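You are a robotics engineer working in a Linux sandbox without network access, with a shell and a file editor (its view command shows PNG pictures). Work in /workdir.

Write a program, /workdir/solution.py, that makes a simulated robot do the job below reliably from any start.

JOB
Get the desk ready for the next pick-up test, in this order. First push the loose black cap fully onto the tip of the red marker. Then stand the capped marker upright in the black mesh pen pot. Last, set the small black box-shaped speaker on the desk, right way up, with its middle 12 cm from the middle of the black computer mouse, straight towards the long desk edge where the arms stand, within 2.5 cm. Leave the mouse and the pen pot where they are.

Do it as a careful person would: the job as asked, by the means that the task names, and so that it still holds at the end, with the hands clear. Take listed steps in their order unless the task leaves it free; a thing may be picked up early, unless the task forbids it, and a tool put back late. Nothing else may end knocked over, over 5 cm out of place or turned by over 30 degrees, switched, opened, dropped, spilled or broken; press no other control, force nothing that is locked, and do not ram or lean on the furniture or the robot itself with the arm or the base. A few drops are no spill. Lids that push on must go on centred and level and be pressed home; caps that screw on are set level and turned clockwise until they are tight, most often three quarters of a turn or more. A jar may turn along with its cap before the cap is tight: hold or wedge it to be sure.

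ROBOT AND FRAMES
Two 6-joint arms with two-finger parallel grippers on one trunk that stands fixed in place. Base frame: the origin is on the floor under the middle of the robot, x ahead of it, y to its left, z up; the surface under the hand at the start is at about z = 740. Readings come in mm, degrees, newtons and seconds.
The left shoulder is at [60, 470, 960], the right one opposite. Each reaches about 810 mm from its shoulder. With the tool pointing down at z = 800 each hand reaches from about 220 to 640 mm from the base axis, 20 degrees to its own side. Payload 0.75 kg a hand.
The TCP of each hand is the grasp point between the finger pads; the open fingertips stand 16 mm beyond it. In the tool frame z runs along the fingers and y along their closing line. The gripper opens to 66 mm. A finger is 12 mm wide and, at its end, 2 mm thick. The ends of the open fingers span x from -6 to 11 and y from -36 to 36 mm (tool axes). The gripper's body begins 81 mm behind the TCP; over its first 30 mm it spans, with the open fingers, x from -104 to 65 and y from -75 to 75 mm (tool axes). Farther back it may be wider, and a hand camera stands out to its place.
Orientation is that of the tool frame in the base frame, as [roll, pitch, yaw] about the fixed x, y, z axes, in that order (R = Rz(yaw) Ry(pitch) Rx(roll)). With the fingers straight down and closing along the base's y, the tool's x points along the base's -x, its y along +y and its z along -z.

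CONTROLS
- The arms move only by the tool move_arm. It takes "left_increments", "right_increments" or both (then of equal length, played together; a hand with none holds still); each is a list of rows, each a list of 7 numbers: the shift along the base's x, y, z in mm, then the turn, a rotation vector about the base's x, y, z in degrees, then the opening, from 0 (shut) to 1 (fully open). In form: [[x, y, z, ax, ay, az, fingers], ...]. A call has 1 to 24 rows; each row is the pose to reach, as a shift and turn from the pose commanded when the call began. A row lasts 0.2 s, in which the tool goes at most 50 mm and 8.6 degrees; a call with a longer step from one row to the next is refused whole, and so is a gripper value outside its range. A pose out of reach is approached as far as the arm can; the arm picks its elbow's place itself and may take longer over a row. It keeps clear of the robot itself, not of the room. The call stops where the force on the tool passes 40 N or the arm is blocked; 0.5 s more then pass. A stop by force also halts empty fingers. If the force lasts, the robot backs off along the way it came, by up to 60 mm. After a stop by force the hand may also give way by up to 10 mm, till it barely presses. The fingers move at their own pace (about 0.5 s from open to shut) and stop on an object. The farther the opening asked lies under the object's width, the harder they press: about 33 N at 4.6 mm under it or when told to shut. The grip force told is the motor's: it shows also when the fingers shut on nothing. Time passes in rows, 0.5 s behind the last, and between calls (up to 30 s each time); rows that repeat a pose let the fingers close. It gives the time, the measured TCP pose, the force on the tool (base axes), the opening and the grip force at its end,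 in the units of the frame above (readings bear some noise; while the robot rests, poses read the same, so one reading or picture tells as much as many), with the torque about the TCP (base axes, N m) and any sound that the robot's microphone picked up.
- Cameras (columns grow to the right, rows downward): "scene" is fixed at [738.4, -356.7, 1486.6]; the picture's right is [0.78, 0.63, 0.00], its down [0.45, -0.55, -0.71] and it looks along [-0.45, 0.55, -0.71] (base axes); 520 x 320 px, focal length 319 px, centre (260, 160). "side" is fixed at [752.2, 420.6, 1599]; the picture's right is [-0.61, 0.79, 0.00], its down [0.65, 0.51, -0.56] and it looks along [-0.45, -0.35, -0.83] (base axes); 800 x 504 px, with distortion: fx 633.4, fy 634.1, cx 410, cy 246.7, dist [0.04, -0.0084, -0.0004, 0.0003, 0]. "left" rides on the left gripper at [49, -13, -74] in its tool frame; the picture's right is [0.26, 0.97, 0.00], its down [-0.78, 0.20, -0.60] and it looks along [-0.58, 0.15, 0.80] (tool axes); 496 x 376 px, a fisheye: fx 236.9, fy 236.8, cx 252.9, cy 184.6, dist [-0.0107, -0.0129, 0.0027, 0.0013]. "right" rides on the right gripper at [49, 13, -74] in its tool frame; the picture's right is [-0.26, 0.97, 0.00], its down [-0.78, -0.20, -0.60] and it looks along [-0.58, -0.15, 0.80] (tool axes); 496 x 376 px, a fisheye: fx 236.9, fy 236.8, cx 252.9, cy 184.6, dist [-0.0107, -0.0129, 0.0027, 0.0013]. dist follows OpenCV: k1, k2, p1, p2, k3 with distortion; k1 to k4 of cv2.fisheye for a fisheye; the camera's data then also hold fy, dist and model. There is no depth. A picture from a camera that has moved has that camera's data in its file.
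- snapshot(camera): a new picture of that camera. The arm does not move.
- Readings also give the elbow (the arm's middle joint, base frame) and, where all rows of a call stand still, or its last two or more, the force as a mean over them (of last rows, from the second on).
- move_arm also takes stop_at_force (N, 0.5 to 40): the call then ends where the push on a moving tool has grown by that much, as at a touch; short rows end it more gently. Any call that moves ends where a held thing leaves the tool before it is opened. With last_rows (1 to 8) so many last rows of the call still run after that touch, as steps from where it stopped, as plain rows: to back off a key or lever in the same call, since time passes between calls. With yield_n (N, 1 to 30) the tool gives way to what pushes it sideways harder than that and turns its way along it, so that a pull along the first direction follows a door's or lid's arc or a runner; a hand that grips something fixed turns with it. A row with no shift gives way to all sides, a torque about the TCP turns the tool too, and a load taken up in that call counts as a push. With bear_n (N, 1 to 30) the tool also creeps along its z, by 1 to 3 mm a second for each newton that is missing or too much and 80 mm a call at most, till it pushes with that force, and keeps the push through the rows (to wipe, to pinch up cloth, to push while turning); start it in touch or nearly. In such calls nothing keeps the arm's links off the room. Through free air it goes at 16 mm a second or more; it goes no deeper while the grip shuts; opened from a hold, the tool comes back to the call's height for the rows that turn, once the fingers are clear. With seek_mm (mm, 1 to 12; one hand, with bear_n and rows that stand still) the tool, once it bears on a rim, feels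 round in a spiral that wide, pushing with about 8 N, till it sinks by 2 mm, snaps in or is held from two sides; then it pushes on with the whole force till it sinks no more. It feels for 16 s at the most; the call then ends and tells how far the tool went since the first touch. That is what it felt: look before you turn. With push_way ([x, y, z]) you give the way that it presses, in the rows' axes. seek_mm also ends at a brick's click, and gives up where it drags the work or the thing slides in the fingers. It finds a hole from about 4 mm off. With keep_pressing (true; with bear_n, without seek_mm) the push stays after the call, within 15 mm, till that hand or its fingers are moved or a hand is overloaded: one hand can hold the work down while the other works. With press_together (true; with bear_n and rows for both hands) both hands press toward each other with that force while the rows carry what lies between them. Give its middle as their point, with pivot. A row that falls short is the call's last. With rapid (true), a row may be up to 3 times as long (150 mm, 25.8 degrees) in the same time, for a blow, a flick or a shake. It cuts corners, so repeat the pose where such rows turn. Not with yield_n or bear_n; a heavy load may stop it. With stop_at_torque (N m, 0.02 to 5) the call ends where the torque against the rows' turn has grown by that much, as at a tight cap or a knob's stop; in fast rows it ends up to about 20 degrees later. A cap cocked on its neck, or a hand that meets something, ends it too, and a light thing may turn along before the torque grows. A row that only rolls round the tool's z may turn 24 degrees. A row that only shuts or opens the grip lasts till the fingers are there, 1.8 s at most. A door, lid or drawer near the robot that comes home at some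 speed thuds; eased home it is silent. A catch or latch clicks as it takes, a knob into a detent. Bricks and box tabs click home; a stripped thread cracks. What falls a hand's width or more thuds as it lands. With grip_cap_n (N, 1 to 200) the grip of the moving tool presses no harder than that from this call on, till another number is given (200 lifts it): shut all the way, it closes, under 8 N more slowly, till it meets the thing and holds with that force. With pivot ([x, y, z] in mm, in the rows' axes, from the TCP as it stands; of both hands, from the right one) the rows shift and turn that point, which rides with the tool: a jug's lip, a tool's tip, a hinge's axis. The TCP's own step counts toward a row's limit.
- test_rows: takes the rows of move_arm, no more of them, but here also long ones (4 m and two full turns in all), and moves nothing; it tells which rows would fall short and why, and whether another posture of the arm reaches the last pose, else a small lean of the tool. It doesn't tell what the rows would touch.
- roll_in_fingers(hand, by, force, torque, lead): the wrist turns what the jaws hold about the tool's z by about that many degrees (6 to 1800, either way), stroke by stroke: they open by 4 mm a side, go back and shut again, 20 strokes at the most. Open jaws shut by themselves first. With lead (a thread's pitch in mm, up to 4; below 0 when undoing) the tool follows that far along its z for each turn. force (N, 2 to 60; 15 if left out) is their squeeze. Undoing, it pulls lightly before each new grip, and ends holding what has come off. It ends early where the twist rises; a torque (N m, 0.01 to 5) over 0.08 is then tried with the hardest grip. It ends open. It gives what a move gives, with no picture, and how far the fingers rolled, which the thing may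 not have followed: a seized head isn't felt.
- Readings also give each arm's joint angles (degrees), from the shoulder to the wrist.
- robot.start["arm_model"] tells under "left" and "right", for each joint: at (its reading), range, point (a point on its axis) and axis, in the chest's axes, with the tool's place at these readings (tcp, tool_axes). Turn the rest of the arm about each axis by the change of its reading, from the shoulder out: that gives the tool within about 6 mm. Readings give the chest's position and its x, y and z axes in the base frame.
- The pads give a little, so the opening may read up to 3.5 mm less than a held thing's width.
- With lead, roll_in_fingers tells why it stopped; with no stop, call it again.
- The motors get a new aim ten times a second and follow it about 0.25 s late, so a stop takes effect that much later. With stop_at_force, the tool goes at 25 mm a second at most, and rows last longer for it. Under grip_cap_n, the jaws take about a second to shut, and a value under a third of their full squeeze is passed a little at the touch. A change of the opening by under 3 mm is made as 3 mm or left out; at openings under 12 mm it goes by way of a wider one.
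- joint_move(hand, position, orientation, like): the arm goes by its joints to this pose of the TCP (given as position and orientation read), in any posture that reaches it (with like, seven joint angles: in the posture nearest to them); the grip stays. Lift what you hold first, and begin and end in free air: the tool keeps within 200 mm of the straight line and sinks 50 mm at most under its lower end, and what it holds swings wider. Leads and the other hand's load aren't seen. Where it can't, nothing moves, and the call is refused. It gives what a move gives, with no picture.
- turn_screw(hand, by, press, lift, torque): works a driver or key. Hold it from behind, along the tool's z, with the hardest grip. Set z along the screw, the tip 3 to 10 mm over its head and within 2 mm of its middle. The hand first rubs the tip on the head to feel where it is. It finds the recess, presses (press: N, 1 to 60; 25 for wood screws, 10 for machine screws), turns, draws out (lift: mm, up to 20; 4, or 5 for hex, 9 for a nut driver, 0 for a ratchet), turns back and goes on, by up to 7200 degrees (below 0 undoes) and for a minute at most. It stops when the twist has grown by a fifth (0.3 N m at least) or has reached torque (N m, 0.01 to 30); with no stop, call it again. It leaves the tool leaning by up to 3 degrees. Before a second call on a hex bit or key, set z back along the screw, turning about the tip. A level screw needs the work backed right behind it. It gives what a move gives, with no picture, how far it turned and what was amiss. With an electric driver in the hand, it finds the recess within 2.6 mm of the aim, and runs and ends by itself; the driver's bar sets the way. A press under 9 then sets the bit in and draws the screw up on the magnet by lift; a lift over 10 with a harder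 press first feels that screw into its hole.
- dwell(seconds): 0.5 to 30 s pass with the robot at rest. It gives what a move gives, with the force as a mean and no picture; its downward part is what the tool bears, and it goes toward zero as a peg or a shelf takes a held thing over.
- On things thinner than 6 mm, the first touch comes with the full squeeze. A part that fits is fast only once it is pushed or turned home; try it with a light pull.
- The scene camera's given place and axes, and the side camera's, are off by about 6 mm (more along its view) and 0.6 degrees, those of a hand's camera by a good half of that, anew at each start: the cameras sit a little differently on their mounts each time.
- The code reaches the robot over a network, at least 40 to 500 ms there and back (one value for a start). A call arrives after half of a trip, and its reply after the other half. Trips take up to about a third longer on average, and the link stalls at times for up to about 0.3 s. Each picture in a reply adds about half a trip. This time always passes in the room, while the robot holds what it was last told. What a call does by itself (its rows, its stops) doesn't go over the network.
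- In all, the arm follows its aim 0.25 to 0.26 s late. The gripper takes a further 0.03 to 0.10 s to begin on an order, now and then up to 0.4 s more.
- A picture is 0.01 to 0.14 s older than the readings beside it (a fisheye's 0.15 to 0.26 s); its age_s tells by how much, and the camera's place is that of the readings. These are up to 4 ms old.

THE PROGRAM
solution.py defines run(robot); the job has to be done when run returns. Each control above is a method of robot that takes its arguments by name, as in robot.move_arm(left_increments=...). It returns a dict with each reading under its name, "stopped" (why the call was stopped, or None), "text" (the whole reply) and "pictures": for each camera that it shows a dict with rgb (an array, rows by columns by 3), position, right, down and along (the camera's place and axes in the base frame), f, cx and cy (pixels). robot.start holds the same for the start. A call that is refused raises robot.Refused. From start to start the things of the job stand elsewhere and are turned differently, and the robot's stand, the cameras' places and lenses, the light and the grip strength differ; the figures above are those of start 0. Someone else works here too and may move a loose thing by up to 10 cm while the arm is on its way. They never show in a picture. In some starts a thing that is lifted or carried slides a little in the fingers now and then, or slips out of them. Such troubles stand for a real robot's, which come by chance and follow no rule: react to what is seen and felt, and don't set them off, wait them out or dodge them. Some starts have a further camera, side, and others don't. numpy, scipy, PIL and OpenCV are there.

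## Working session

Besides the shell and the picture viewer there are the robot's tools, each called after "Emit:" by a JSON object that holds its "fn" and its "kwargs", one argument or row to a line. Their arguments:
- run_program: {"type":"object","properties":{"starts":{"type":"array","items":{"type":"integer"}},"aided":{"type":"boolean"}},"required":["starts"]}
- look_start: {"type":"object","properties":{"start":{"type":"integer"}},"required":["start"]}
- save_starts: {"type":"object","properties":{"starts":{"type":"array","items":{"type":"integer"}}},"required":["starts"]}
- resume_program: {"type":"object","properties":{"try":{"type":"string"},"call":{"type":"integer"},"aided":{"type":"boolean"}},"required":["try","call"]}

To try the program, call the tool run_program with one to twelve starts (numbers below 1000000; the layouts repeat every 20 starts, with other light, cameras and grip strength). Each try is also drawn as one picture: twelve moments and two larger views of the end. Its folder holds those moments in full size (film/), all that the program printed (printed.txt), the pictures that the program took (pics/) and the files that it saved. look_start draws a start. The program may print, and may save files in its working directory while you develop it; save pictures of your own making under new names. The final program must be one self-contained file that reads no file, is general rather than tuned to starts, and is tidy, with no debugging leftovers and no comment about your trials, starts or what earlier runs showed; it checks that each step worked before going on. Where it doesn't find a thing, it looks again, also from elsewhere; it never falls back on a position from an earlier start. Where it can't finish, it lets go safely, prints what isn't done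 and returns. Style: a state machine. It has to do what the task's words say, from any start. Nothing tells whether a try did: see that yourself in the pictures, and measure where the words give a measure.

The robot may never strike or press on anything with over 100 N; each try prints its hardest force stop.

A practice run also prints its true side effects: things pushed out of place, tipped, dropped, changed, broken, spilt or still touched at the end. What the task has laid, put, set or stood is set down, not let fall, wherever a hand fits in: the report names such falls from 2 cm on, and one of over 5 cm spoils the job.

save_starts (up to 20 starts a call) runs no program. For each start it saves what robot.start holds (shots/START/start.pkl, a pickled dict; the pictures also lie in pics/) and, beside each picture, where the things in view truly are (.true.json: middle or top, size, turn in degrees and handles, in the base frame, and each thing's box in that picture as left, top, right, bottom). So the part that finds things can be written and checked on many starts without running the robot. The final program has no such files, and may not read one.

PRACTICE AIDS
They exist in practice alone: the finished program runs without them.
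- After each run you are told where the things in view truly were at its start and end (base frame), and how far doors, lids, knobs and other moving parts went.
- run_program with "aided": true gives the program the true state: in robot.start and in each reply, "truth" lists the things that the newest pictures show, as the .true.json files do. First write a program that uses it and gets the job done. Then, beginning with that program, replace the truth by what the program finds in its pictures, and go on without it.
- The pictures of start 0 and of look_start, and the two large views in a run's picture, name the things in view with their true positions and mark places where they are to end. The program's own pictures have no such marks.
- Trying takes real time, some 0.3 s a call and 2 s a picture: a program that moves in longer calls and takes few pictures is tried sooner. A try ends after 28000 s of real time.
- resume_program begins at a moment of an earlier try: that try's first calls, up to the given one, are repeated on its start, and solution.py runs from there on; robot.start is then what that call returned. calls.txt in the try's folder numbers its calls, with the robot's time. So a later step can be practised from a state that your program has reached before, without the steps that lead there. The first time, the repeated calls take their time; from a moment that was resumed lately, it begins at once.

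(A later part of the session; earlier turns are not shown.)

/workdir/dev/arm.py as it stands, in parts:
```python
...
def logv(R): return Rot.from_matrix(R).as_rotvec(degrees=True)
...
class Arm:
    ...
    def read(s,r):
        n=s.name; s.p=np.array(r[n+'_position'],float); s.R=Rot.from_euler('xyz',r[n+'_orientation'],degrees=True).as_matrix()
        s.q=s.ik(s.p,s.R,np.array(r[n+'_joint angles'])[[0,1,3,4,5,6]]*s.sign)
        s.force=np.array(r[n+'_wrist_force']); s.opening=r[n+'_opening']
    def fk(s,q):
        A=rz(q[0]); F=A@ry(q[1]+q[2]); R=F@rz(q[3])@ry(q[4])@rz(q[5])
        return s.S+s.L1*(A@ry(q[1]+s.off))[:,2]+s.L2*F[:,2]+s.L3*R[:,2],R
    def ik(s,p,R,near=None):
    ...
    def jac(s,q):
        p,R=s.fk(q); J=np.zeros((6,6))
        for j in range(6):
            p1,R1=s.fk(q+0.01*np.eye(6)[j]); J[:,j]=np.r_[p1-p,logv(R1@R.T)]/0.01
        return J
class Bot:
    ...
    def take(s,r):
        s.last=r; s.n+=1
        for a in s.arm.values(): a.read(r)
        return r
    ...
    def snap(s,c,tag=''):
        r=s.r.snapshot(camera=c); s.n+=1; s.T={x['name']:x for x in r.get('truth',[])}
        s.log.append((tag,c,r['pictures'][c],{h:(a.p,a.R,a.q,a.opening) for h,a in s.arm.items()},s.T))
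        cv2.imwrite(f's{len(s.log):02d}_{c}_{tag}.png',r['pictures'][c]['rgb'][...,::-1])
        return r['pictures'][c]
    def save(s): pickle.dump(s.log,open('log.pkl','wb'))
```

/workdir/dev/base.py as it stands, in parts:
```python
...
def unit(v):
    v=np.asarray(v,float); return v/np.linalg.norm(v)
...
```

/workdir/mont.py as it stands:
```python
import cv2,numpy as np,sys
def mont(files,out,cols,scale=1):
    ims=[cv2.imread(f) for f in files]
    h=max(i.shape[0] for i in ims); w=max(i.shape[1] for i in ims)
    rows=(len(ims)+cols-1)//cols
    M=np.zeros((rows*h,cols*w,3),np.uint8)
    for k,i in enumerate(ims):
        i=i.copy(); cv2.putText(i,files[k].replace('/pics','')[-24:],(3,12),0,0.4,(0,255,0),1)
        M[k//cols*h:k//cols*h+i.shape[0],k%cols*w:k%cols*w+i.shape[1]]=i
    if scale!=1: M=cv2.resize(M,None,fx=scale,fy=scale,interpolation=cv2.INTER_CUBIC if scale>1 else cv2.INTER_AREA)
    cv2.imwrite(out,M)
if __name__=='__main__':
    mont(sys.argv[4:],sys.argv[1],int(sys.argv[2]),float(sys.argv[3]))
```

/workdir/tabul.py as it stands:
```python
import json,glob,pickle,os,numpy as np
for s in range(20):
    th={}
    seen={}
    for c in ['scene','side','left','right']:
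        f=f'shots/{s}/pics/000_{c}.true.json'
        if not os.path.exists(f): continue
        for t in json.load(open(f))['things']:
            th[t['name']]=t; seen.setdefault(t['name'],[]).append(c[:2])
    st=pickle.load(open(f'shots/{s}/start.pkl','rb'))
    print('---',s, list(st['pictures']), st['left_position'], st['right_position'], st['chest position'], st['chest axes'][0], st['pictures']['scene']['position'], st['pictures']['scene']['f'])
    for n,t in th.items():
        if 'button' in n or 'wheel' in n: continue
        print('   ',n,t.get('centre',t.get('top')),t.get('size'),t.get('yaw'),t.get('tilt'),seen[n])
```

```bash
cd /workdir; python3 tabul.py; ls shots/0/pics; cat shots/0/pics/*scene*.true.json | head -c 3000
```

```text
--- 0 ['scene', 'right', 'left', 'side'] [321.8, 267.1, 1115.0] [288.6, -29.1, 1044.0] [-0.2, 0.1, 960.0] [1.0, -0.0002, 0.0] [ 738.4 -356.7 1486.6] 318.7
    red marker [463.0, 50.0, 746.0] [12.0, 12.0, 126.0] -90.0 90 ['sc', 'si', 'le', 'ri']
    pen pot [360.0, 299.0, 789.0] [80.0, 80.0, 98.0] -23.0 0 ['sc', 'si', 'le', 'ri']
    small speaker [591.0, 209.0, 750.0] [46.0, 35.0, 20.0] 121.0 0 ['sc', 'si', 'le', 'ri']
    desk [645.0, -300.0, 740.0] [2360.0, 890.0] -90.0 None ['sc', 'si', 'le', 'ri']
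    computer mouse [556.0, -44.0, 760.0] [62.0, 106.0, 39.0] -89.0 0 ['sc', 'si', 'le', 'ri']
    red marker cap [550.0, 30.0, 765.0] [13.0, 13.0, 50.0] -90.0 0 ['sc', 'si', 'le', 'ri']
--- 1 ['scene', 'right', 'left', 'side'] [373.9, 188.1, 1024.0] [268.8, -109.1, 1075.3] [0.0, 0.1, 960.0] [1.0, 0.0, 0.0] [ 833.1 -417.1 1426. ] 388.5
    red marker [413.0, 0.0, 746.0] [12.0, 12.0, 126.0] -90.0 90 ['sc', 'si', 'le', 'ri']
    pen pot [437.0, 79.0, 789.0] [80.0, 80.0, 98.0] 167.0 0 ['sc', 'si', 'le', 'ri']
    small speaker [646.0, 113.0, 750.0] [46.0, 35.0, 20.0] 170.0 0 ['sc', 'si', 'le', 'ri']
    desk [595.0, -350.0, 740.0] [2360.0, 890.0] -90.0 None ['sc', 'si', 'le', 'ri']
    computer mouse [505.0, -84.0, 760.0] [62.0, 106.0, 39.0] -89.0 0 ['sc', 'si', 'le', 'ri']
    mouse mat [520.0, 320.0, 742.0] [230.0, 190.0, 3.0] -87.0 0 ['sc', 'si', 'le', 'ri']
    red marker cap [500.0, -20.0, 765.0] [13.0, 13.0, 50.0] -90.0 0 ['sc', 'si', 'le', 'ri']
--- 2 ['scene', 'right', 'left', 'side'] [305.3, 180.0, 1068.2] [343.3, -85.3, 1023.4] [-0.0, -0.1, 960.1] [1.0, 0.0, 0.0] [ 986.5 -542.9 1729.3] 439.6
    red marker [413.0, 50.0, 746.0] [12.0, 12.0, 126.0] -90.0 90 ['sc', 'si', 'le', 'ri']
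    pen pot [408.0, 158.0, 789.0] [80.0, 80.0, 98.0] -68.0 0 ['sc', 'si', 'le', 'ri']
    small speaker [608.0, 171.0, 750.0] [46.0, 35.0, 20.0] 144.0 0 ['sc', 'si', 'le', 'ri']
    desk [595.0, -300.0, 740.0] [2360.0, 890.0] -90.0 None ['sc', 'si', 'le', 'ri']
    computer mouse [468.0, -105.0, 760.0] [62.0, 106.0, 39.0] -89.0 0 ['sc', 'si', 'le', 'ri']
    red marker cap [500.0, 30.0, 765.0] [13.0, 13.0, 50.0] -90.0 0 ['sc', 'si', 'le', 'ri']
    small usb plug [592.0, -312.0, 772.0] [11.0, 11.0, 77.0] -2.0 90 ['sc', 'si', 'le', 'ri']
    usb cable [665.0, -185.0, 747.0] None None None ['sc', 'si', 'le', 'ri']
    mouse mat [520.0, 370.0, 742.0] [230.0, 190.0, 3.0] -87.0 0 ['sc', 'si', 'le', 'ri']
    board usb socket [591.0, -349.0, 772.0] None None None ['sc', 'si', 'le', 'ri']
--- 3 ['scene', 'right', 'left', 'side'] [265.0, 119.2, 1098.1] [264.9, -118.9, 1096.9] [0.1, -0.1, 959.9] [1.0, 0.0, 0.0] [ 373.4  801.6 1376.7] 439.6
    red marker [413.0, 0.0, 746.0] [12.0, 12.0, 126.0] -90.0 90 ['sc', 'si', 'le', 'ri']
    pen pot [324.0, 212.0, 789.0] [80.0, 80.0, 98.0] 33.0 0 ['sc', 'si', 'le', 'ri']
    small speaker [645.0, 99.0, 750.0] [46.0, 35.0, 20.0] -97.0 0 ['sc', 'si', 'le', 'ri']
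    desk [595.0, -350.0, 740.0] [2360.0, 890.0] -90.0 None ['sc', 'si', 'le', 'ri']
    computer mouse [637.0, -137.0, 760.0] [62.0, 106.0, 39.0] -89.0 0 ['sc', 'si', 'le', 'ri']
    red marker cap [500.0, -20.0, 765.0] [13.0, 13.0, 50.0] -90.0 0 ['sc', 'si', 'le', 'ri']
--- 4 ['scene', 'right', 'left', 'side'] [365.5, 203.9, 1049.1] [345.4, -78.3, 1023.3] [0.1, -0.0, 960.0] [1.0, 0.0, 0.0] [1065.7  -92.  1416.8] 313.8
    red marker [463.0, 50.0, 746.0] [12.0, 12.0, 126.0] -90.0 90 ['sc', 'si', 'le', 'ri']
    pen pot [325.0, 84.0, 789.0] [80.0, 80.0, 98.0] 171.0 0 ['sc', 'si', 'le', 'ri']
    small speaker [510.0, 162.0, 750.0] [46.0, 35.0, 20.0] 103.0 0 ['sc', 'si', 'le', 'ri']
    desk [645.0, -300.0, 740.0] [2360.0, 890.0] -90.0 None ['sc', 'si', 'le', 'ri']
    computer mouse [677.0, 41.0, 760.0] [62.0, 106.0, 39.0] -89.0 0 ['sc', 'si', 'le', 'ri']
    red marker cap [550.0, 30.0, 765.0] [13.0, 13.0, 50.0] -90.0 0 ['sc', 'si', 'le', 'ri']
    mouse mat [570.0, 370.0, 742.0] [230.0, 190.0, 3.0] -87.0 0 ['sc', 'si', 'le', 'ri']
--- 5 ['scene', 'right', 'left', 'side'] [277.9, 83.0, 1051.8] [301.0, -186.6, 1130.3] [0.2, 0.1, 959.9] [1.0, -0.0002, 0.0] [ 675.   626.9 1342.2] 439.6
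    red marker [413.0, -50.0, 746.0] [12.0, 12.0, 126.0] -90.0 90 ['sc', 'si', 'le', 'ri']
    pen pot [375.0, 90.0, 789.0] [80.0, 80.0, 98.0] -26.0 0 ['sc', 'si', 'le', 'ri']
    small speaker [578.0, 1.0, 750.0] [46.0, 35.0, 20.0] -27.0 0 ['sc', 'si', 'le', 'ri']
    desk [595.0, -400.0, 740.0] [2360.0, 890.0] -90.0 None ['sc', 'si', 'le', 'ri']
    computer mouse [640.0, -104.0, 760.0] [62.0, 106.0, 39.0] -89.0 0 ['sc', 'si', 'le', 'ri']
    red marker cap [500.0, -70.0, 765.0] [13.0, 13.0, 50.0] -90.0 0 ['sc', 'si', 'le', 'ri']
    mouse mat [520.0, 270.0, 742.0] [230.0, 190.0, 3.0] -87.0 0 ['sc', 'si', 'le', 'ri']
--- 6 ['scene', 'right', 'left', 'side'] [341.6, 242.0, 1089.4] [349.2, -57.4, 1022.3] [0.1, 0.0, 959.9] [1.0, -0.0002, 0.0] [ 850.5  525.4 1541.8] 439.6
    red marker [413.0, 50.0, 746.0] [12.0, 12.0, 126.0] -90.0 90 ['sc', 'si', 'le', 'ri']
    pen pot [291.0, 280.0, 789.0] [80.0, 80.0, 98.0] -48.0 0 ['sc', 'si', 'le', 'ri']
    small speaker [495.0, 214.0, 750.0] [46.0, 35.0, 20.0] 103.0 0 ['sc', 'si', 'le', 'ri']
    desk [595.0, -300.0, 740.0] [2360.0, 890.0] -90.0 None ['sc', 'si', 'le', 'ri']
    computer mouse [641.0, -59.0, 760.0] [62.0, 106.0, 39.0] -89.0 0 ['sc', 'si', 'le', 'ri']
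    red marker cap [500.0, 30.0, 765.0] [13.0, 13.0, 50.0] -90.0 0 ['sc', 'si', 'le', 'ri']
    mouse mat [520.0, 370.0, 742.0] [230.0, 190.0, 3.0] -87.0 0 ['sc', 'si', 'le', 'ri']
    small usb plug [592.0, -312.0, 772.0] [11.0, 11.0, 77.0] -2.0 90 ['sc', 'si', 'le', 'ri']
    usb cable [665.0, -185.0, 747.0] None None None ['sc', 'si', 'le', 'ri']
--- 7 ['scene', 'right', 'left', 'side'] [295.3, 196.3, 1105.4] [338.6, -101.2, 1023.3] [-0.0, -0.2, 960.0] [1.0, 0.0, 0.0] [ 832.9  472.2 1443.6] 437.8
    red marker [413.0, 0.0, 746.0] [12.0, 12.0, 126.0] -90.0 90 ['sc', 'si', 'le', 'ri']
    pen pot [355.0, 294.0, 789.0] [80.0, 80.0, 98.0] 42.0 0 ['sc', 'si', 'le', 'ri']
    small speaker [521.0, 143.0, 750.0] [46.0, 35.0, 20.0] 22.0 0 ['sc', 'si', 'le', 'ri']
    desk [595.0, -350.0, 740.0] [2360.0, 890.0] -90.0 None ['sc', 'si', 'le', 'ri']
    computer mouse [452.0, -123.0, 760.0] [62.0, 106.0, 39.0] -89.0 0 ['sc', 'si', 'le', 'ri']
    red marker cap [500.0, -20.0, 765.0] [13.0, 13.0, 50.0] -90.0 0 ['sc', 'si', 'le', 'ri']
    small usb plug [592.0, -362.0, 772.0] [11.0, 11.0, 77.0] -2.0 90 ['sc', 'si', 'le', 'ri']
    mouse mat [520.0, 320.0, 742.0] [230.0, 190.0, 3.0] -87.0 0 ['sc', 'si', 'le', 'ri']
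    usb cable [665.0, -235.0, 747.0] None None None ['sc', 'si', 'le', 'ri']
--- 8 ['scene', 'right', 'left', 'side'] [316.6, 160.0, 1081.5] [327.6, -135.2, 1049.2] [-0.0, 0.1, 960.0] [1.0, -0.0002, 0.0] [1099.2  593.5 1661.3] 439.6
    red marker [463.0, 0.0, 746.0] [12.0, 12.0, 126.0] -90.0 90 ['sc', 'si', 'le', 'ri']
    pen pot [333.0, 244.0, 789.0] [80.0, 80.0, 98.0] 53.0 0 ['sc', 'si', 'le', 'ri']
    small speaker [600.0, 151.0, 750.0] [46.0, 35.0, 20.0] 114.0 0 ['sc', 'si', 'le', 'ri']
    desk [645.0, -350.0, 740.0] [2360.0, 890.0] -90.0 None ['sc', 'si', 'le', 'ri']
    computer mouse [503.0, -149.0, 760.0] [62.0, 106.0, 39.0] -89.0 0 ['sc', 'si', 'le', 'ri']
    red marker cap [550.0, -20.0, 765.0] [13.0, 13.0, 50.0] -90.0 0 ['sc', 'si', 'le', 'ri']
--- 9 ['scene', 'right', 'left', 'side'] [281.8, 69.8, 1084.5] [368.9, -248.9, 1066.9] [0.0, 0.1, 960.0] [1.0, 0.0, 0.0] [ 796.7 -326.9 1620.7] 292.8
    red marker [413.0, -50.0, 746.0] [12.0, 12.0, 126.0] -90.0 90 ['sc', 'si', 'le', 'ri']
    pen pot [267.0, 40.0, 789.0] [80.0, 80.0, 98.0] 10.0 0 ['sc', 'si', 'le', 'ri']
    small speaker [570.0, -69.0, 750.0] [46.0, 35.0, 20.0] -155.0 0 ['sc', 'si', 'le', 'ri']
    desk [595.0, -400.0, 740.0] [2360.0, 890.0] -90.0 None ['sc', 'si', 'le', 'ri']
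    computer mouse [617.0, -145.0, 760.0] [62.0, 106.0, 39.0] -89.0 0 ['sc', 'si', 'le', 'ri']
    red marker cap [500.0, -70.0, 765.0] [13.0, 13.0, 50.0] -90.0 0 ['sc', 'si', 'le', 'ri']
    small usb plug [592.0, -412.0, 772.0] [11.0, 11.0, 77.0] -2.0 90 ['sc', 'si', 'le', 'ri']
    usb cable [665.0, -285.0, 747.0] None None None ['sc', 'si', 'le', 'ri']
--- 10 ['scene', 'right', 'left', 'side'] [348.0, 67.6, 1022.4] [404.0, -287.0, 1058.3] [0.0, -0.0, 960.2] [1.0, 0.0, 0.0] [ 895.6  -52.8 1502.8] 327.7
    red marker [413.0, -50.0, 746.0] [12.0, 12.0, 126.0] -90.0 90 ['sc', 'si', 'le', 'ri']
    pen pot [330.0, 43.0, 789.0] [80.0, 80.0, 98.0] -43.0 0 ['sc', 'si', 'le', 'ri']
    small speaker [571.0, 5.0, 750.0] [46.0, 35.0, 20.0] -35.0 0 ['sc', 'si', 'le', 'ri']
    desk [595.0, -400.0, 740.0] [2360.0, 890.0] -90.0 None ['sc', 'si', 'le', 'ri']
    computer mouse [429.0, -190.0, 760.0] [62.0, 106.0, 39.0] -89.0 0 ['sc', 'si', 'le', 'ri']
    red marker cap [500.0, -70.0, 765.0] [13.0, 13.0, 50.0] -90.0 0 ['sc', 'si', 'le', 'ri']
    small usb plug [592.0, -412.0, 772.0] [11.0, 11.0, 77.0] -2.0 90 ['sc', 'si', 'le', 'ri']
    mouse mat [520.0, 270.0, 742.0] [230.0, 190.0, 3.0] -87.0 0 ['sc', 'si', 'le', 'ri']
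    round power plug [645.0, -434.0, 774.0] [9.0, 9.0, 36.0] -2.0 90 ['sc', 'si', 'le', 'ri']
    usb cable [665.0, -285.0, 747.0] None None None ['sc', 'si', 'le', 'ri']
    board power socket [645.0, -450.0, 774.0] None None None ['sc', 'si', 'le', 'ri']
    green circuit board [626.0, -493.0, 769.0] [99.0, 112.0, 27.0] -92.0 0 ['sc', 'si', 'le', 'ri']
    second board lead [629.0, -574.0, 812.0] None None None ['sc', 'si', 'le', 'ri']
--- 11 ['scene', 'right', 'left', 'side'] [374.7, 186.7, 1023.8] [333.3, -119.2, 1024.0] [0.0, -0.0, 960.0] [1.0, -0.0002, 0.0] [ 676.  -436.7 1484.8] 311.5
    red marker [413.0, 0.0, 746.0] [12.0, 12.0, 126.0] -90.0 90 ['sc', 'si', 'le', 'ri']
    pen pot [310.0, 211.0, 789.0] [80.0, 80.0, 98.0] -20.0 0 ['sc', 'si', 'le', 'ri']
    small speaker [463.0, 53.0, 750.0] [46.0, 35.0, 20.0] -14.0 0 ['sc', 'si', 'le', 'ri']
    desk [595.0, -350.0, 740.0] [2360.0, 890.0] -90.0 None ['sc', 'si', 'le', 'ri']
    computer mouse [423.0, -187.0, 760.0] [62.0, 106.0, 39.0] -89.0 0 ['sc', 'si', 'le', 'ri']
    red marker cap [500.0, -20.0, 765.0] [13.0, 13.0, 50.0] -90.0 0 ['sc', 'si', 'le', 'ri']
    mouse mat [520.0, 320.0, 742.0] [230.0, 190.0, 3.0] -87.0 0 ['sc', 'si', 'le', 'ri']
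    small usb plug [592.0, -362.0, 772.0] [11.0, 11.0, 77.0] -2.0 90 ['sc', 'si', 'le', 'ri']
    usb cable [665.0, -235.0, 747.0] None None None ['sc', 'si', 'le', 'ri']
--- 12 ['scene', 'right', 'left', 'side'] [360.4, 212.6, 1045.2] [323.1, -145.5, 1057.9] [0.1, -0.1, 960.0] [1.0, -0.0002, 0.0] [1044.1   12.1 1440.6] 333.9
    red marker [413.0, -50.0, 746.0] [12.0, 12.0, 126.0] -90.0 90 ['sc', 'si', 'le', 'ri']
    pen pot [320.0, 239.0, 789.0] [80.0, 80.0, 98.0] 173.0 0 ['sc', 'si', 'le', 'ri']
    small speaker [554.0, 105.0, 750.0] [46.0, 35.0, 20.0] -147.0 0 ['sc', 'si', 'le', 'ri']
    desk [595.0, -400.0, 740.0] [2360.0, 890.0] -90.0 None ['sc', 'si', 'le', 'ri']
    computer mouse [604.0, -85.0, 760.0] [62.0, 106.0, 39.0] -89.0 0 ['sc', 'si', 'le', 'ri']
    mouse mat [520.0, 270.0, 742.0] [230.0, 190.0, 3.0] -87.0 0 ['sc', 'si', 'le', 'ri']
    red marker cap [500.0, -70.0, 765.0] [13.0, 13.0, 50.0] -90.0 0 ['sc', 'si', 'le', 'ri']
--- 13 ['scene', 'right', 'left', 'side'] [320.3, 151.9, 1067.0] [282.9, -63.6, 1052.1] [0.0, 0.0, 959.8] [1.0, 0.0, 0.0] [1086.6  331.2 1375.7] 395.9
    red marker [463.0, 50.0, 746.0] [12.0, 12.0, 126.0] -90.0 90 ['sc', 'si', 'le', 'ri']
    pen pot [452.0, 180.0, 789.0] [80.0, 80.0, 98.0] -35.0 0 ['sc', 'si', 'le', 'ri']
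    small speaker [674.0, 130.0, 750.0] [46.0, 35.0, 20.0] -29.0 0 ['sc', 'si', 'le', 'ri']
    desk [645.0, -300.0, 740.0] [2360.0, 890.0] -90.0 None ['sc', 'si', 'le', 'ri']
    computer mouse [665.0, -48.0, 760.0] [62.0, 106.0, 39.0] -89.0 0 ['sc', 'si', 'le', 'ri']
    red marker cap [550.0, 30.0, 765.0] [13.0, 13.0, 50.0] -90.0 0 ['sc', 'si', 'le', 'ri']
--- 14 ['scene', 'right', 'left', 'side'] [329.5, 130.4, 1047.0] [310.5, -169.3, 1067.8] [-0.1, -0.0, 959.8] [1.0, 0.0, 0.0] [ 818.6   35.4 1549.7] 356.4
    red marker [413.0, -50.0, 746.0] [12.0, 12.0, 126.0] -90.0 90 ['sc', 'si', 'le', 'ri']
    pen pot [297.0, 88.0, 789.0] [80.0, 80.0, 98.0] -51.0 0 ['sc', 'si', 'le', 'ri']
    small speaker [490.0, 101.0, 750.0] [46.0, 35.0, 20.0] -113.0 0 ['sc', 'si', 'le', 'ri']
    desk [595.0, -400.0, 740.0] [2360.0, 890.0] -90.0 None ['sc', 'si', 'le', 'ri']
    computer mouse [476.0, -202.0, 760.0] [62.0, 106.0, 39.0] -89.0 0 ['sc', 'si', 'le', 'ri']
    red marker cap [500.0, -70.0, 765.0] [13.0, 13.0, 50.0] -90.0 0 ['sc', 'si', 'le', 'ri']
    mouse mat [520.0, 270.0, 742.0] [230.0, 190.0, 3.0] -87.0 0 ['sc', 'si', 'le', 'ri']
--- 15 ['scene', 'right', 'left', 'side'] [312.6, 167.6, 1111.3] [269.8, -105.2, 1078.3] [-0.1, 0.1, 960.0] [1.0, 0.0, 0.0] [ 878.5  238.6 1509.9] 439.6
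    red marker [413.0, 0.0, 746.0] [12.0, 12.0, 126.0] -90.0 90 ['sc', 'si', 'le', 'ri']
    pen pot [328.0, 128.0, 789.0] [80.0, 80.0, 98.0] 178.0 0 ['sc', 'si', 'le', 'ri']
    small speaker [452.0, 123.0, 750.0] [46.0, 35.0, 20.0] 170.0 0 ['sc', 'si', 'le', 'ri']
    desk [595.0, -350.0, 740.0] [2360.0, 890.0] -90.0 None ['sc', 'si', 'le', 'ri']
    computer mouse [553.0, -145.0, 760.0] [62.0, 106.0, 39.0] -89.0 0 ['sc', 'si', 'le', 'ri']
    red marker cap [500.0, -20.0, 765.0] [13.0, 13.0, 50.0] -90.0 0 ['sc', 'si', 'le', 'ri']
    mouse mat [520.0, 320.0, 742.0] [230.0, 190.0, 3.0] -87.0 0 ['sc', 'si', 'le', 'ri']
--- 16 ['scene', 'right', 'left', 'side'] [318.6, 155.5, 1067.6] [332.4, -121.8, 1024.1] [0.2, 0.1, 959.9] [1.0, 0.0, 0.0] [ 743.2  628.9 1505.1] 439.6
    red marker [463.0, 0.0, 746.0] [12.0, 12.0, 126.0] -90.0 90 ['sc', 'si', 'le', 'ri']
    pen pot [398.0, 265.0, 789.0] [80.0, 80.0, 98.0] 84.0 0 ['sc', 'si', 'le', 'ri']
    small speaker [451.0, 61.0, 750.0] [46.0, 35.0, 20.0] 46.0 0 ['sc', 'si', 'le', 'ri']
    desk [645.0, -350.0, 740.0] [2360.0, 890.0] -90.0 None ['sc', 'si', 'le', 'ri']
    computer mouse [679.0, -36.0, 760.0] [62.0, 106.0, 39.0] -89.0 0 ['sc', 'si', 'le', 'ri']
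    red marker cap [550.0, -20.0, 765.0] [13.0, 13.0, 50.0] -90.0 0 ['sc', 'si', 'le', 'ri']
    mouse mat [570.0, 320.0, 742.0] [230.0, 190.0, 3.0] -87.0 0 ['sc', 'si', 'le', 'ri']
--- 17 ['scene', 'right', 'left', 'side'] [265.4, 118.0, 1078.8] [310.6, -170.9, 1100.8] [-0.1, 0.1, 959.9] [1.0, 0.0, 0.0] [1036.9  -98.4 1481.6] 321.7
    red marker [413.0, -50.0, 746.0] [12.0, 12.0, 126.0] -90.0 90 ['sc', 'si', 'le', 'ri']
    pen pot [284.0, 133.0, 789.0] [80.0, 80.0, 98.0] -39.0 0 ['sc', 'si', 'le', 'ri']
    small speaker [640.0, 74.0, 750.0] [46.0, 35.0, 20.0] -74.0 0 ['sc', 'si', 'le', 'ri']
    desk [595.0, -400.0, 740.0] [2360.0, 890.0] -90.0 None ['sc', 'si', 'le', 'ri']
    computer mouse [615.0, -205.0, 760.0] [62.0, 106.0, 39.0] -89.0 0 ['sc', 'si', 'le', 'ri']
    red marker cap [500.0, -70.0, 765.0] [13.0, 13.0, 50.0] -90.0 0 ['sc', 'si', 'le', 'ri']
    mouse mat [520.0, 270.0, 742.0] [230.0, 190.0, 3.0] -87.0 0 ['sc', 'si', 'le', 'ri']
--- 18 ['scene', 'right', 'left', 'side'] [339.2, 102.9, 1023.2] [315.7, -160.9, 1071.7] [-0.0, 0.1, 959.9] [1.0, 0.0, 0.0] [ 582.4 -486.5 1570.7] 439.6
    red marker [413.0, -50.0, 746.0] [12.0, 12.0, 126.0] -90.0 90 ['sc', 'si', 'le', 'ri']
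    pen pot [405.0, 29.0, 789.0] [80.0, 80.0, 98.0] -83.0 0 ['sc', 'si', 'le', 'ri']
    small speaker [632.0, 80.0, 750.0] [46.0, 35.0, 20.0] 54.0 0 ['sc', 'si', 'le', 'ri']
    desk [595.0, -400.0, 740.0] [2360.0, 890.0] -90.0 None ['sc', 'si', 'le', 'ri']
    computer mouse [467.0, -124.0, 760.0] [62.0, 106.0, 39.0] -89.0 0 ['sc', 'si', 'le', 'ri']
    red marker cap [500.0, -70.0, 765.0] [13.0, 13.0, 50.0] -90.0 0 ['sc', 'si', 'le', 'ri']
    mouse mat [520.0, 270.0, 742.0] [230.0, 190.0, 3.0] -87.0 0 ['sc', 'si', 'le', 'ri']
--- 19 ['scene', 'right', 'left', 'side'] [264.1, 120.5, 1096.3] [282.3, -66.1, 1086.5] [-0.0, 0.1, 960.0] [1.0, -0.0002, 0.0] [ 623.  -534.  1437.9] 339.4
    red marker [463.0, 0.0, 746.0] [12.0, 12.0, 126.0] -90.0 90 ['sc', 'si', 'le', 'ri']
    pen pot [392.0, 183.0, 789.0] [80.0, 80.0, 98.0] -180.0 0 ['sc', 'si', 'le', 'ri']
    small speaker [483.0, 158.0, 750.0] [46.0, 35.0, 20.0] -125.0 0 ['sc', 'si', 'le', 'ri']
    desk [645.0, -350.0, 740.0] [2360.0, 890.0] -90.0 None ['sc', 'si', 'le', 'ri']
    computer mouse [561.0, -104.0, 760.0] [62.0, 106.0, 39.0] -89.0 0 ['sc', 'si', 'le', 'ri']
    red marker cap [550.0, -20.0, 765.0] [13.0, 13.0, 50.0] -90.0 0 ['sc', 'si', 'le', 'ri']
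000_left.json
000_left.png
000_left.true.json
000_right.json
000_right.png
000_right.true.json
000_scene.json
000_scene.png
000_scene.true.json
000_side.json
000_side.png
000_side.true.json
{"time_s": 0.0, "things": [{"name": "red marker", "centre": [463.0, 50.0, 746.0], "size": [12.0, 12.0, 126.0], "yaw": -90.0, "tilt": 90, "foot_top_z": [740.0, 752.0], "box": [257, 207, 294, 233]}, {"name": "pen pot", "centre": [360.0, 299.0, 789.0], "size": [80.0, 80.0, 98.0], "yaw": -23.0, "tilt": 0, "foot_top_z": [740.0, 838.0], "box": [285, 126, 313, 165]}, {"name": "small speaker", "centre": [591.0, 209.0, 750.0], "size": [46.0, 35.0, 20.0], "yaw": 121.0, "tilt": 0, "foot_top_z": [740.0, 759.0], "box": [339, 198, 353, 217]}, {"name": "desk", "top": [645.0, -300.0, 740.0], "size": [2360.0, 890.0], "yaw": -90.0}, {"name": "computer mouse", "centre": [556.0, -44.0, 760.0], "size": [62.0, 106.0, 39.0], "yaw": -89.0, "tilt": 0, "foot_top_z": [740.0, 779.0], "box": [263, 247, 303, 287]}, {"name": "red marker cap", "centre": [550.0, 30.0, 765.0], "size": [13.0, 13.0, 50.0], "yaw": -90.0, "tilt": 0, "foot_top_z": [740.0, 789.0], "box": [295, 233, 302, 247]}, {"name": "main mouse button", "centre": [582.0, -30.0, 763.0], "handles": [[585.0, -24.0, 767.0]], "moves": "turns", "axis": [-0.03, 1.0, 0.0], "pivot": [544.0, -44.0, 776.0], "now": -0.0, "shut_open": [0.0, 2.0], "box": [286, 254, 302, 278]}, {"name": "scroll wheel", "centre": [587.0, -42.0, 761.0], "handles": [[587.0, -42.0, 772.0]], "moves": "turns", "axis": [-0.03, 1.0, 0.0], "pivot": [587.0, -42.0, 761.0], "now": -0.0, "shut_open": [0.0, 360.0]}, {"name": "menu mouse button", "centre": [586.0, -55.0, 762.0], "handles": [[586.0, -58.0, 765.0]], "moves": "turns", "axis": [-0.03, 1.0, 0.0], "pivot": [544.0, -44.0, 776.0], "now": -0.0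, "shut_open": [0.0, 2.0], "box": [279, 262, 300, 284]}]}
```

```bash
cd /workdir; python3 mont.py v/a.png 3 1 shots/{0,1,2,3,4,5,6,7,8}/pics/000_scene.png; python3 mont.py v/b.png 3 1 shots/{0,1,2,9,10,18}/pics/000_left.png;  python3 mont.py v/c.png 3 1 runs/008_start3/s0{2,3,4,5,7,8}*.png
```

```text
(no output)
```

View /workdir/v/a.png

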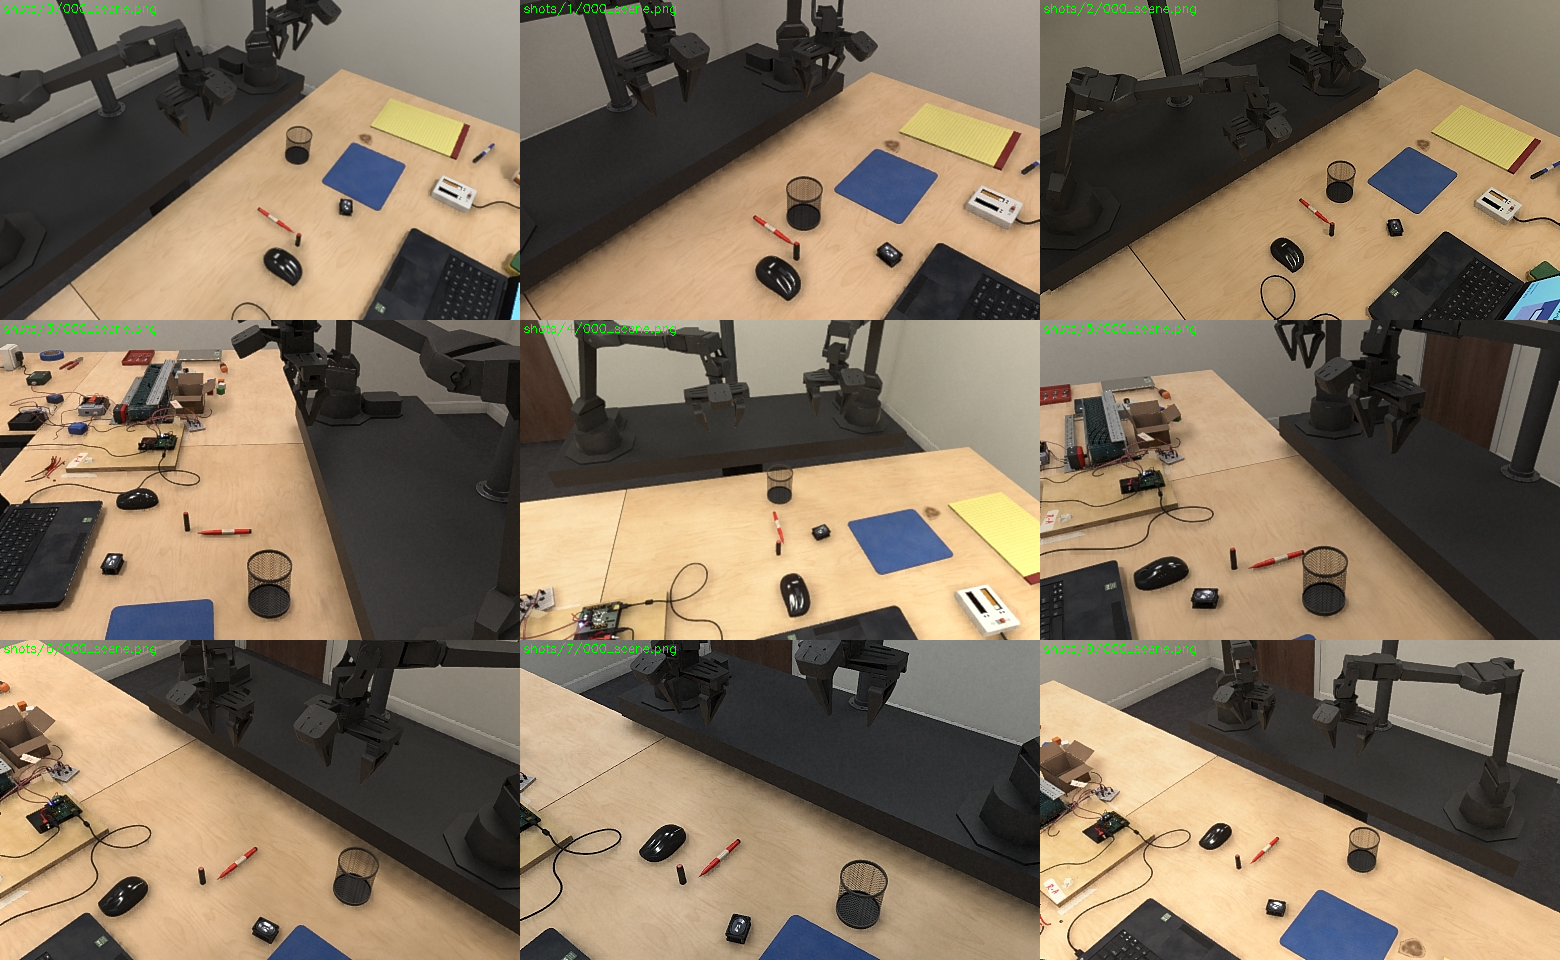

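View /workdir/v/b.png

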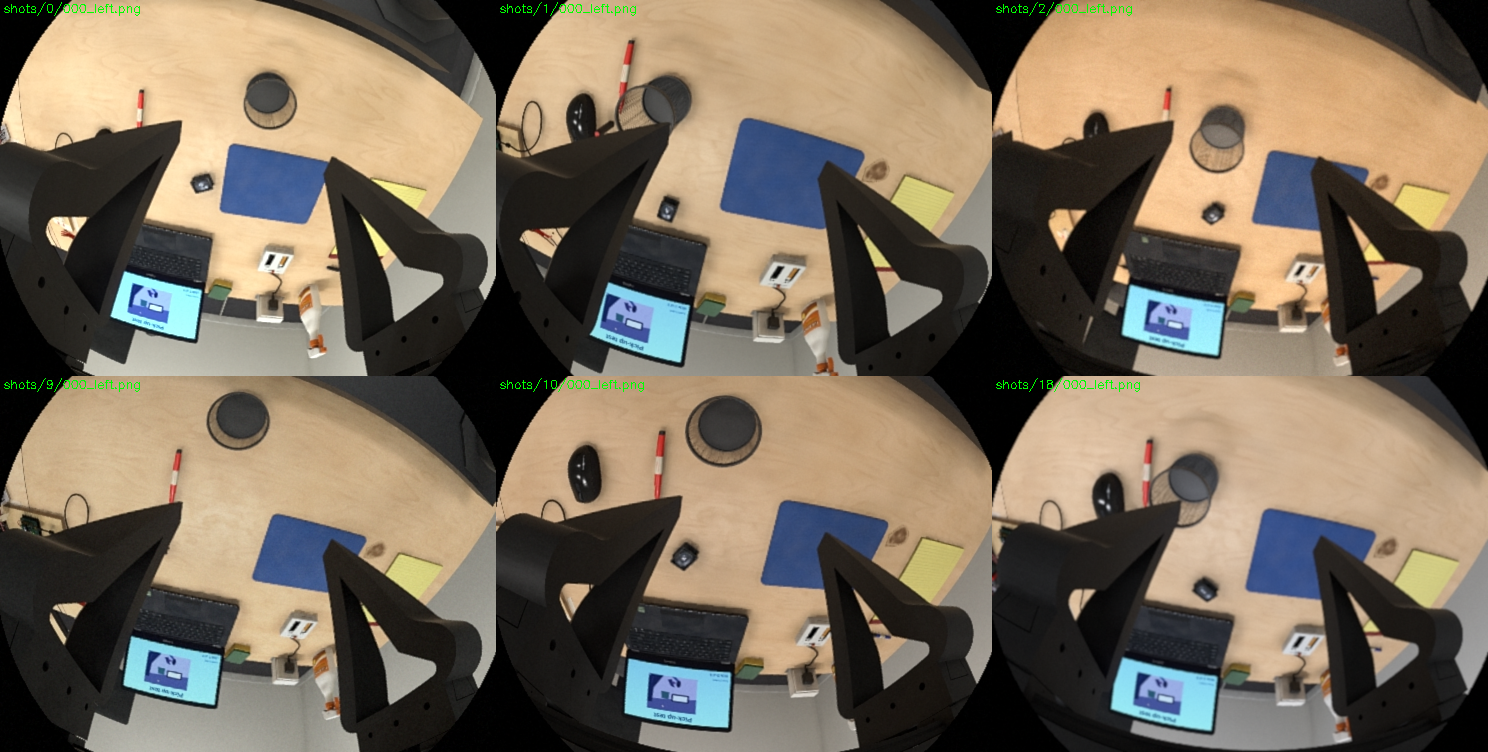

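View /workdir/v/c.png

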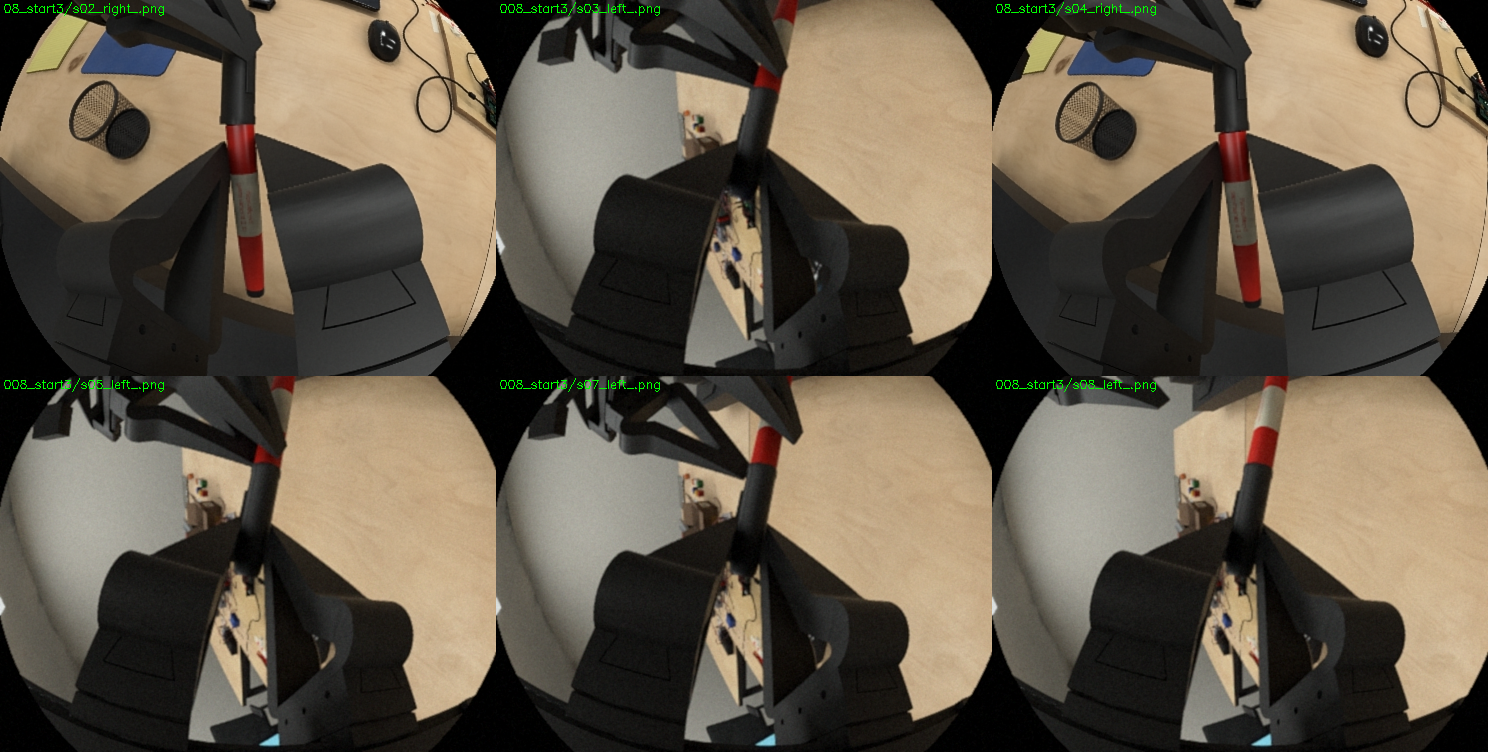

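```bash
cd /workdir; cat > dev/e8.py <<'EOF'
def show(b):
    for n in('red marker','red marker cap'):
        if n in b.T: t=b.T[n]; print('   ',n[-3:],t['centre'],t['yaw'],t['tilt'],end='')
    print('  dist %.1f'%np.linalg.norm(np.array(b.T['red marker']['centre'])-b.T['red marker cap']['centre']))
def extra(r): return {k:v for k,v in r.items() if k in('heard','stopped')}
def run(robot):
    st=pickle.load(open('/workdir/shots/3/start.pkl','rb')); r=robot.dwell(seconds=0.5); robot.start={**st,**r}
    b=Bot(robot); C,M=b.arm['left'],b.arm['right']; C.grip=M.grip=0
    K=np.array([80,80,80,25,25,25.]); out=[]
    def tau(A,r):
        J=A.jac(A.q); J[:3]*=57.3/1000
        return J.T@np.r_[r[A.name+'_wrist_force'],r[A.name+'_ft_torque']]
    try:
        a=unit([.77,.44,.46]); b.snap('right'); show(b)
        m=np.array([np.cos(np.radians(20)),0,np.sin(np.radians(20))]); P=M.p+M.R@(np.array([0,0,11])+55*m)
        q0={A:A.q.copy() for A in(C,M)}; t0={A:tau(A,r) for A in(C,M)}
        qa=C.ik(C.p-a*32,C.R,C.q)
        for k,F in enumerate([0,4,8,12,16,20,24,27,30]):
            args={}
            for A,sg in((C,-1),(M,1)):
                J=A.jac(A.q); J[:3]*=57.3/1000; f=sg*F*a
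                t=J.T@np.r_[f,np.cross(P-A.p,f)/1000]
                q=(q0[A] if A is M else q0[A]+(qa-q0[A])*min(1,(k+1)/4))+np.degrees(t/K); p,R=A.fk(q)
                w=np.r_[p-A.cmd[0],logv(R@A.cmd[1].T)]
                args[A.name+'_increments']=[[*map(float,w*i/4),0] for i in(1,2,3,4,4,4)]; A.cmd=(p,R); A.qc=q
            r=b.take(robot.move_arm(**args)); print(F,extra(r),'F %.1f %.1f'%(C.force@a,M.force@a))
            for A in(C,M):
                out.append((A.name,A.qc-A.q,tau(A,r)))
                print('   ',A.name[0],'dq',A.q-q0[A],'lag',A.qc-A.q,'tau',tau(A,r))
            if k%2==0 or r.get('heard'): b.snap('right'); show(b)
            if r['stopped'] or 'snap' in r.get('heard',''): break
        for h in('left','right'):
            X=np.array([o[1] for o in out if o[0]==h]); Y=np.array([o[2] for o in out if o[0]==h])
            print(h,np.array([np.polyfit(np.radians(X[:,j]),Y[:,j],1)[0] for j in range(6)]))
        b.snap('left')
    finally:
        b.save()
EOF
cat dev/base.py dev/geo.py dev/arm.py dev/join.py dev/e8.py > solution.py
```

```text
(no output)
```

Emit:
{"fn": "resume_program", "kwargs": {
  "try": "006_start3",
  "call": 100,
  "aided": true
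}}

```text
start 3: the program ran to its end; ended at 94 s after 8 calls; force stops 0; side effects: red marker is still touched; red marker/cap is still touched; picture: runs/009_start3/film.png
truly, at the start (base frame, mm): red marker middle [413.0, 0.0, 746.0], turned -90.0 degrees; pen pot middle [324.0, 212.0, 789.0], turned 33.0 degrees; small speaker middle [645.0, 99.0, 750.0], turned -97.0 degrees; desk top [595.0, -350.0, 740.0], turned -90.0 degrees; computer mouse middle [637.0, -137.0, 760.0], turned -89.0 degrees; red marker cap middle [500.0, -20.0, 765.0], turned -90.0 degrees
truly, at the end (base frame, mm): red marker middle [298.0, -9.0, 952.0], turned -59.0 degrees; pen pot middle [324.0, 212.0, 789.0], turned 33.0 degrees; small speaker middle [645.0, 99.0, 750.0], turned -97.0 degrees; desk top [595.0, -350.0, 740.0], turned -90.0 degrees; computer mouse middle [637.0, -137.0, 760.0], turned -89.0 degrees; red marker cap middle [333.0, 16.0, 976.0], turned -89.0 degrees; main mouse button middle [663.0, -124.0, 763.0], turned to -0.0 degrees (shut 0.0, open 2.0); mouse mat middle [520.0, 320.0, 742.0], turned -87.0 degrees; scroll wheel middle [668.0, -136.0, 761.0], turned to -0.0 degrees (shut 0.0, open 360.0); menu mouse button middle [667.0, -149.0, 762.0], turned to -0.0 degrees (shut 0.0, open 2.0)
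truly, parts that move: main mouse button turns from 0 (shut) to 2 (open) degrees: -0 at the start, -0 to -0 on the way, -0 at the end; scroll wheel turns from 0 (shut) to 360 (open) degrees: -0 at the start, -0 to -0 on the way, -0 at the end; menu mouse button turns from 0 (shut) to 2 (open) degrees: -0 at the start, -0 to -0 on the way, -0 at the end
    ker [294.0, -14.0, 947.0] -60.0 63    cap [355.0, 25.0, 982.0] -75.0 65  dist 80.4
0 {'stopped': None} F 7.9 -3.3
    l dq [-0.8 -0.1  1.  -0.8 -1.2  0.9] lag [-0.1 -0.1  0.1  0.1  0.2 -0.2] tau [ 4.1  1.4 -3.7 -1.  -3.3  0. ]
    r dq [ 0.  0. -0. -0. -0.  0.] lag [-0. -0.  0.  0.  0. -0.] tau [-0.2 -0.7  1.   0.2  0.9 -0. ]
    ker [294.0, -14.0, 947.0] -60.0 63    cap [350.0, 21.0, 978.0] -75.0 65  dist 73.0
4 {'stopped': None} F 20.9 -21.6
    l dq [-0.8 -0.5  2.2 -1.6 -1.6  1.5] lag [-2.2  0.9  0.5  0.7  0.6 -0.1] tau [10.5 -1.6 -6.5 -1.9 -4.6 -0.1]
    r dq [ 0.1  0.  -0.1  0.5 -0.2 -0.1] lag [-0.8 -0.7 -0.9 -1.7 -0.1  0.1] tau [ 1.2  3.3  8.4  2.5  2.9 -0.1]
8 {'stopped': None, 'heard': 'snap'} F 20.0 -19.0
    l dq [-3.2 -1.   3.9 -2.  -1.9  2.4] lag [-2.   1.8  0.5  1.   0.8 -0.3] tau [ 9.1 -3.8 -7.  -2.  -3.6 -0. ]
    r dq [-0.3  0.1 -0.5 -1.2 -0.9  0.2] lag [-1.2 -1.5 -1.4 -1.4  0.4 -0.1] tau [ 3.5  5.3  7.4  2.4  1.1 -0.3]
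    ker [298.0, -9.0, 952.0] -59.0 61    cap [333.0, 16.0, 976.0] -89.0 62  dist 49.3
left [-160.2 -157.4 -403.4  -70.9  -48.5  -22.9]
right [-167.8 -237.7 -290.6  -79.1 -132.    56.4]
```

```bash
cd /workdir; python3 - <<'EOF'
s=open('dev/e8.py').read()
s=s.replace("[80,80,80,25,25,25.]","[170,170,300,80,100,60.]").replace("[0,4,8,12,16,20,24,27,30]","[0,3,6,9,12,15,18,21,24,27,22,17,12,7,2,0]").replace("a*32","a*30")
s=s.replace(" or 'snap' in r.get('heard','')","").replace("if k%2==0 or r.get('heard')","if k%3==0 or r.get('heard')")
s=s.replace("for o in out if o[0]==h]); Y=np.array([o[2] for o in out if o[0]==h])","for o in out if o[0]==h]); Y=np.array([o[2] for o in out if o[0]==h]); pickle.dump(out,open('k.pkl','wb'))")
open('dev/e9.py','w').write(s)
EOF
cat dev/base.py dev/geo.py dev/arm.py dev/join.py dev/e9.py > solution.py
```

```text
(no output)
```

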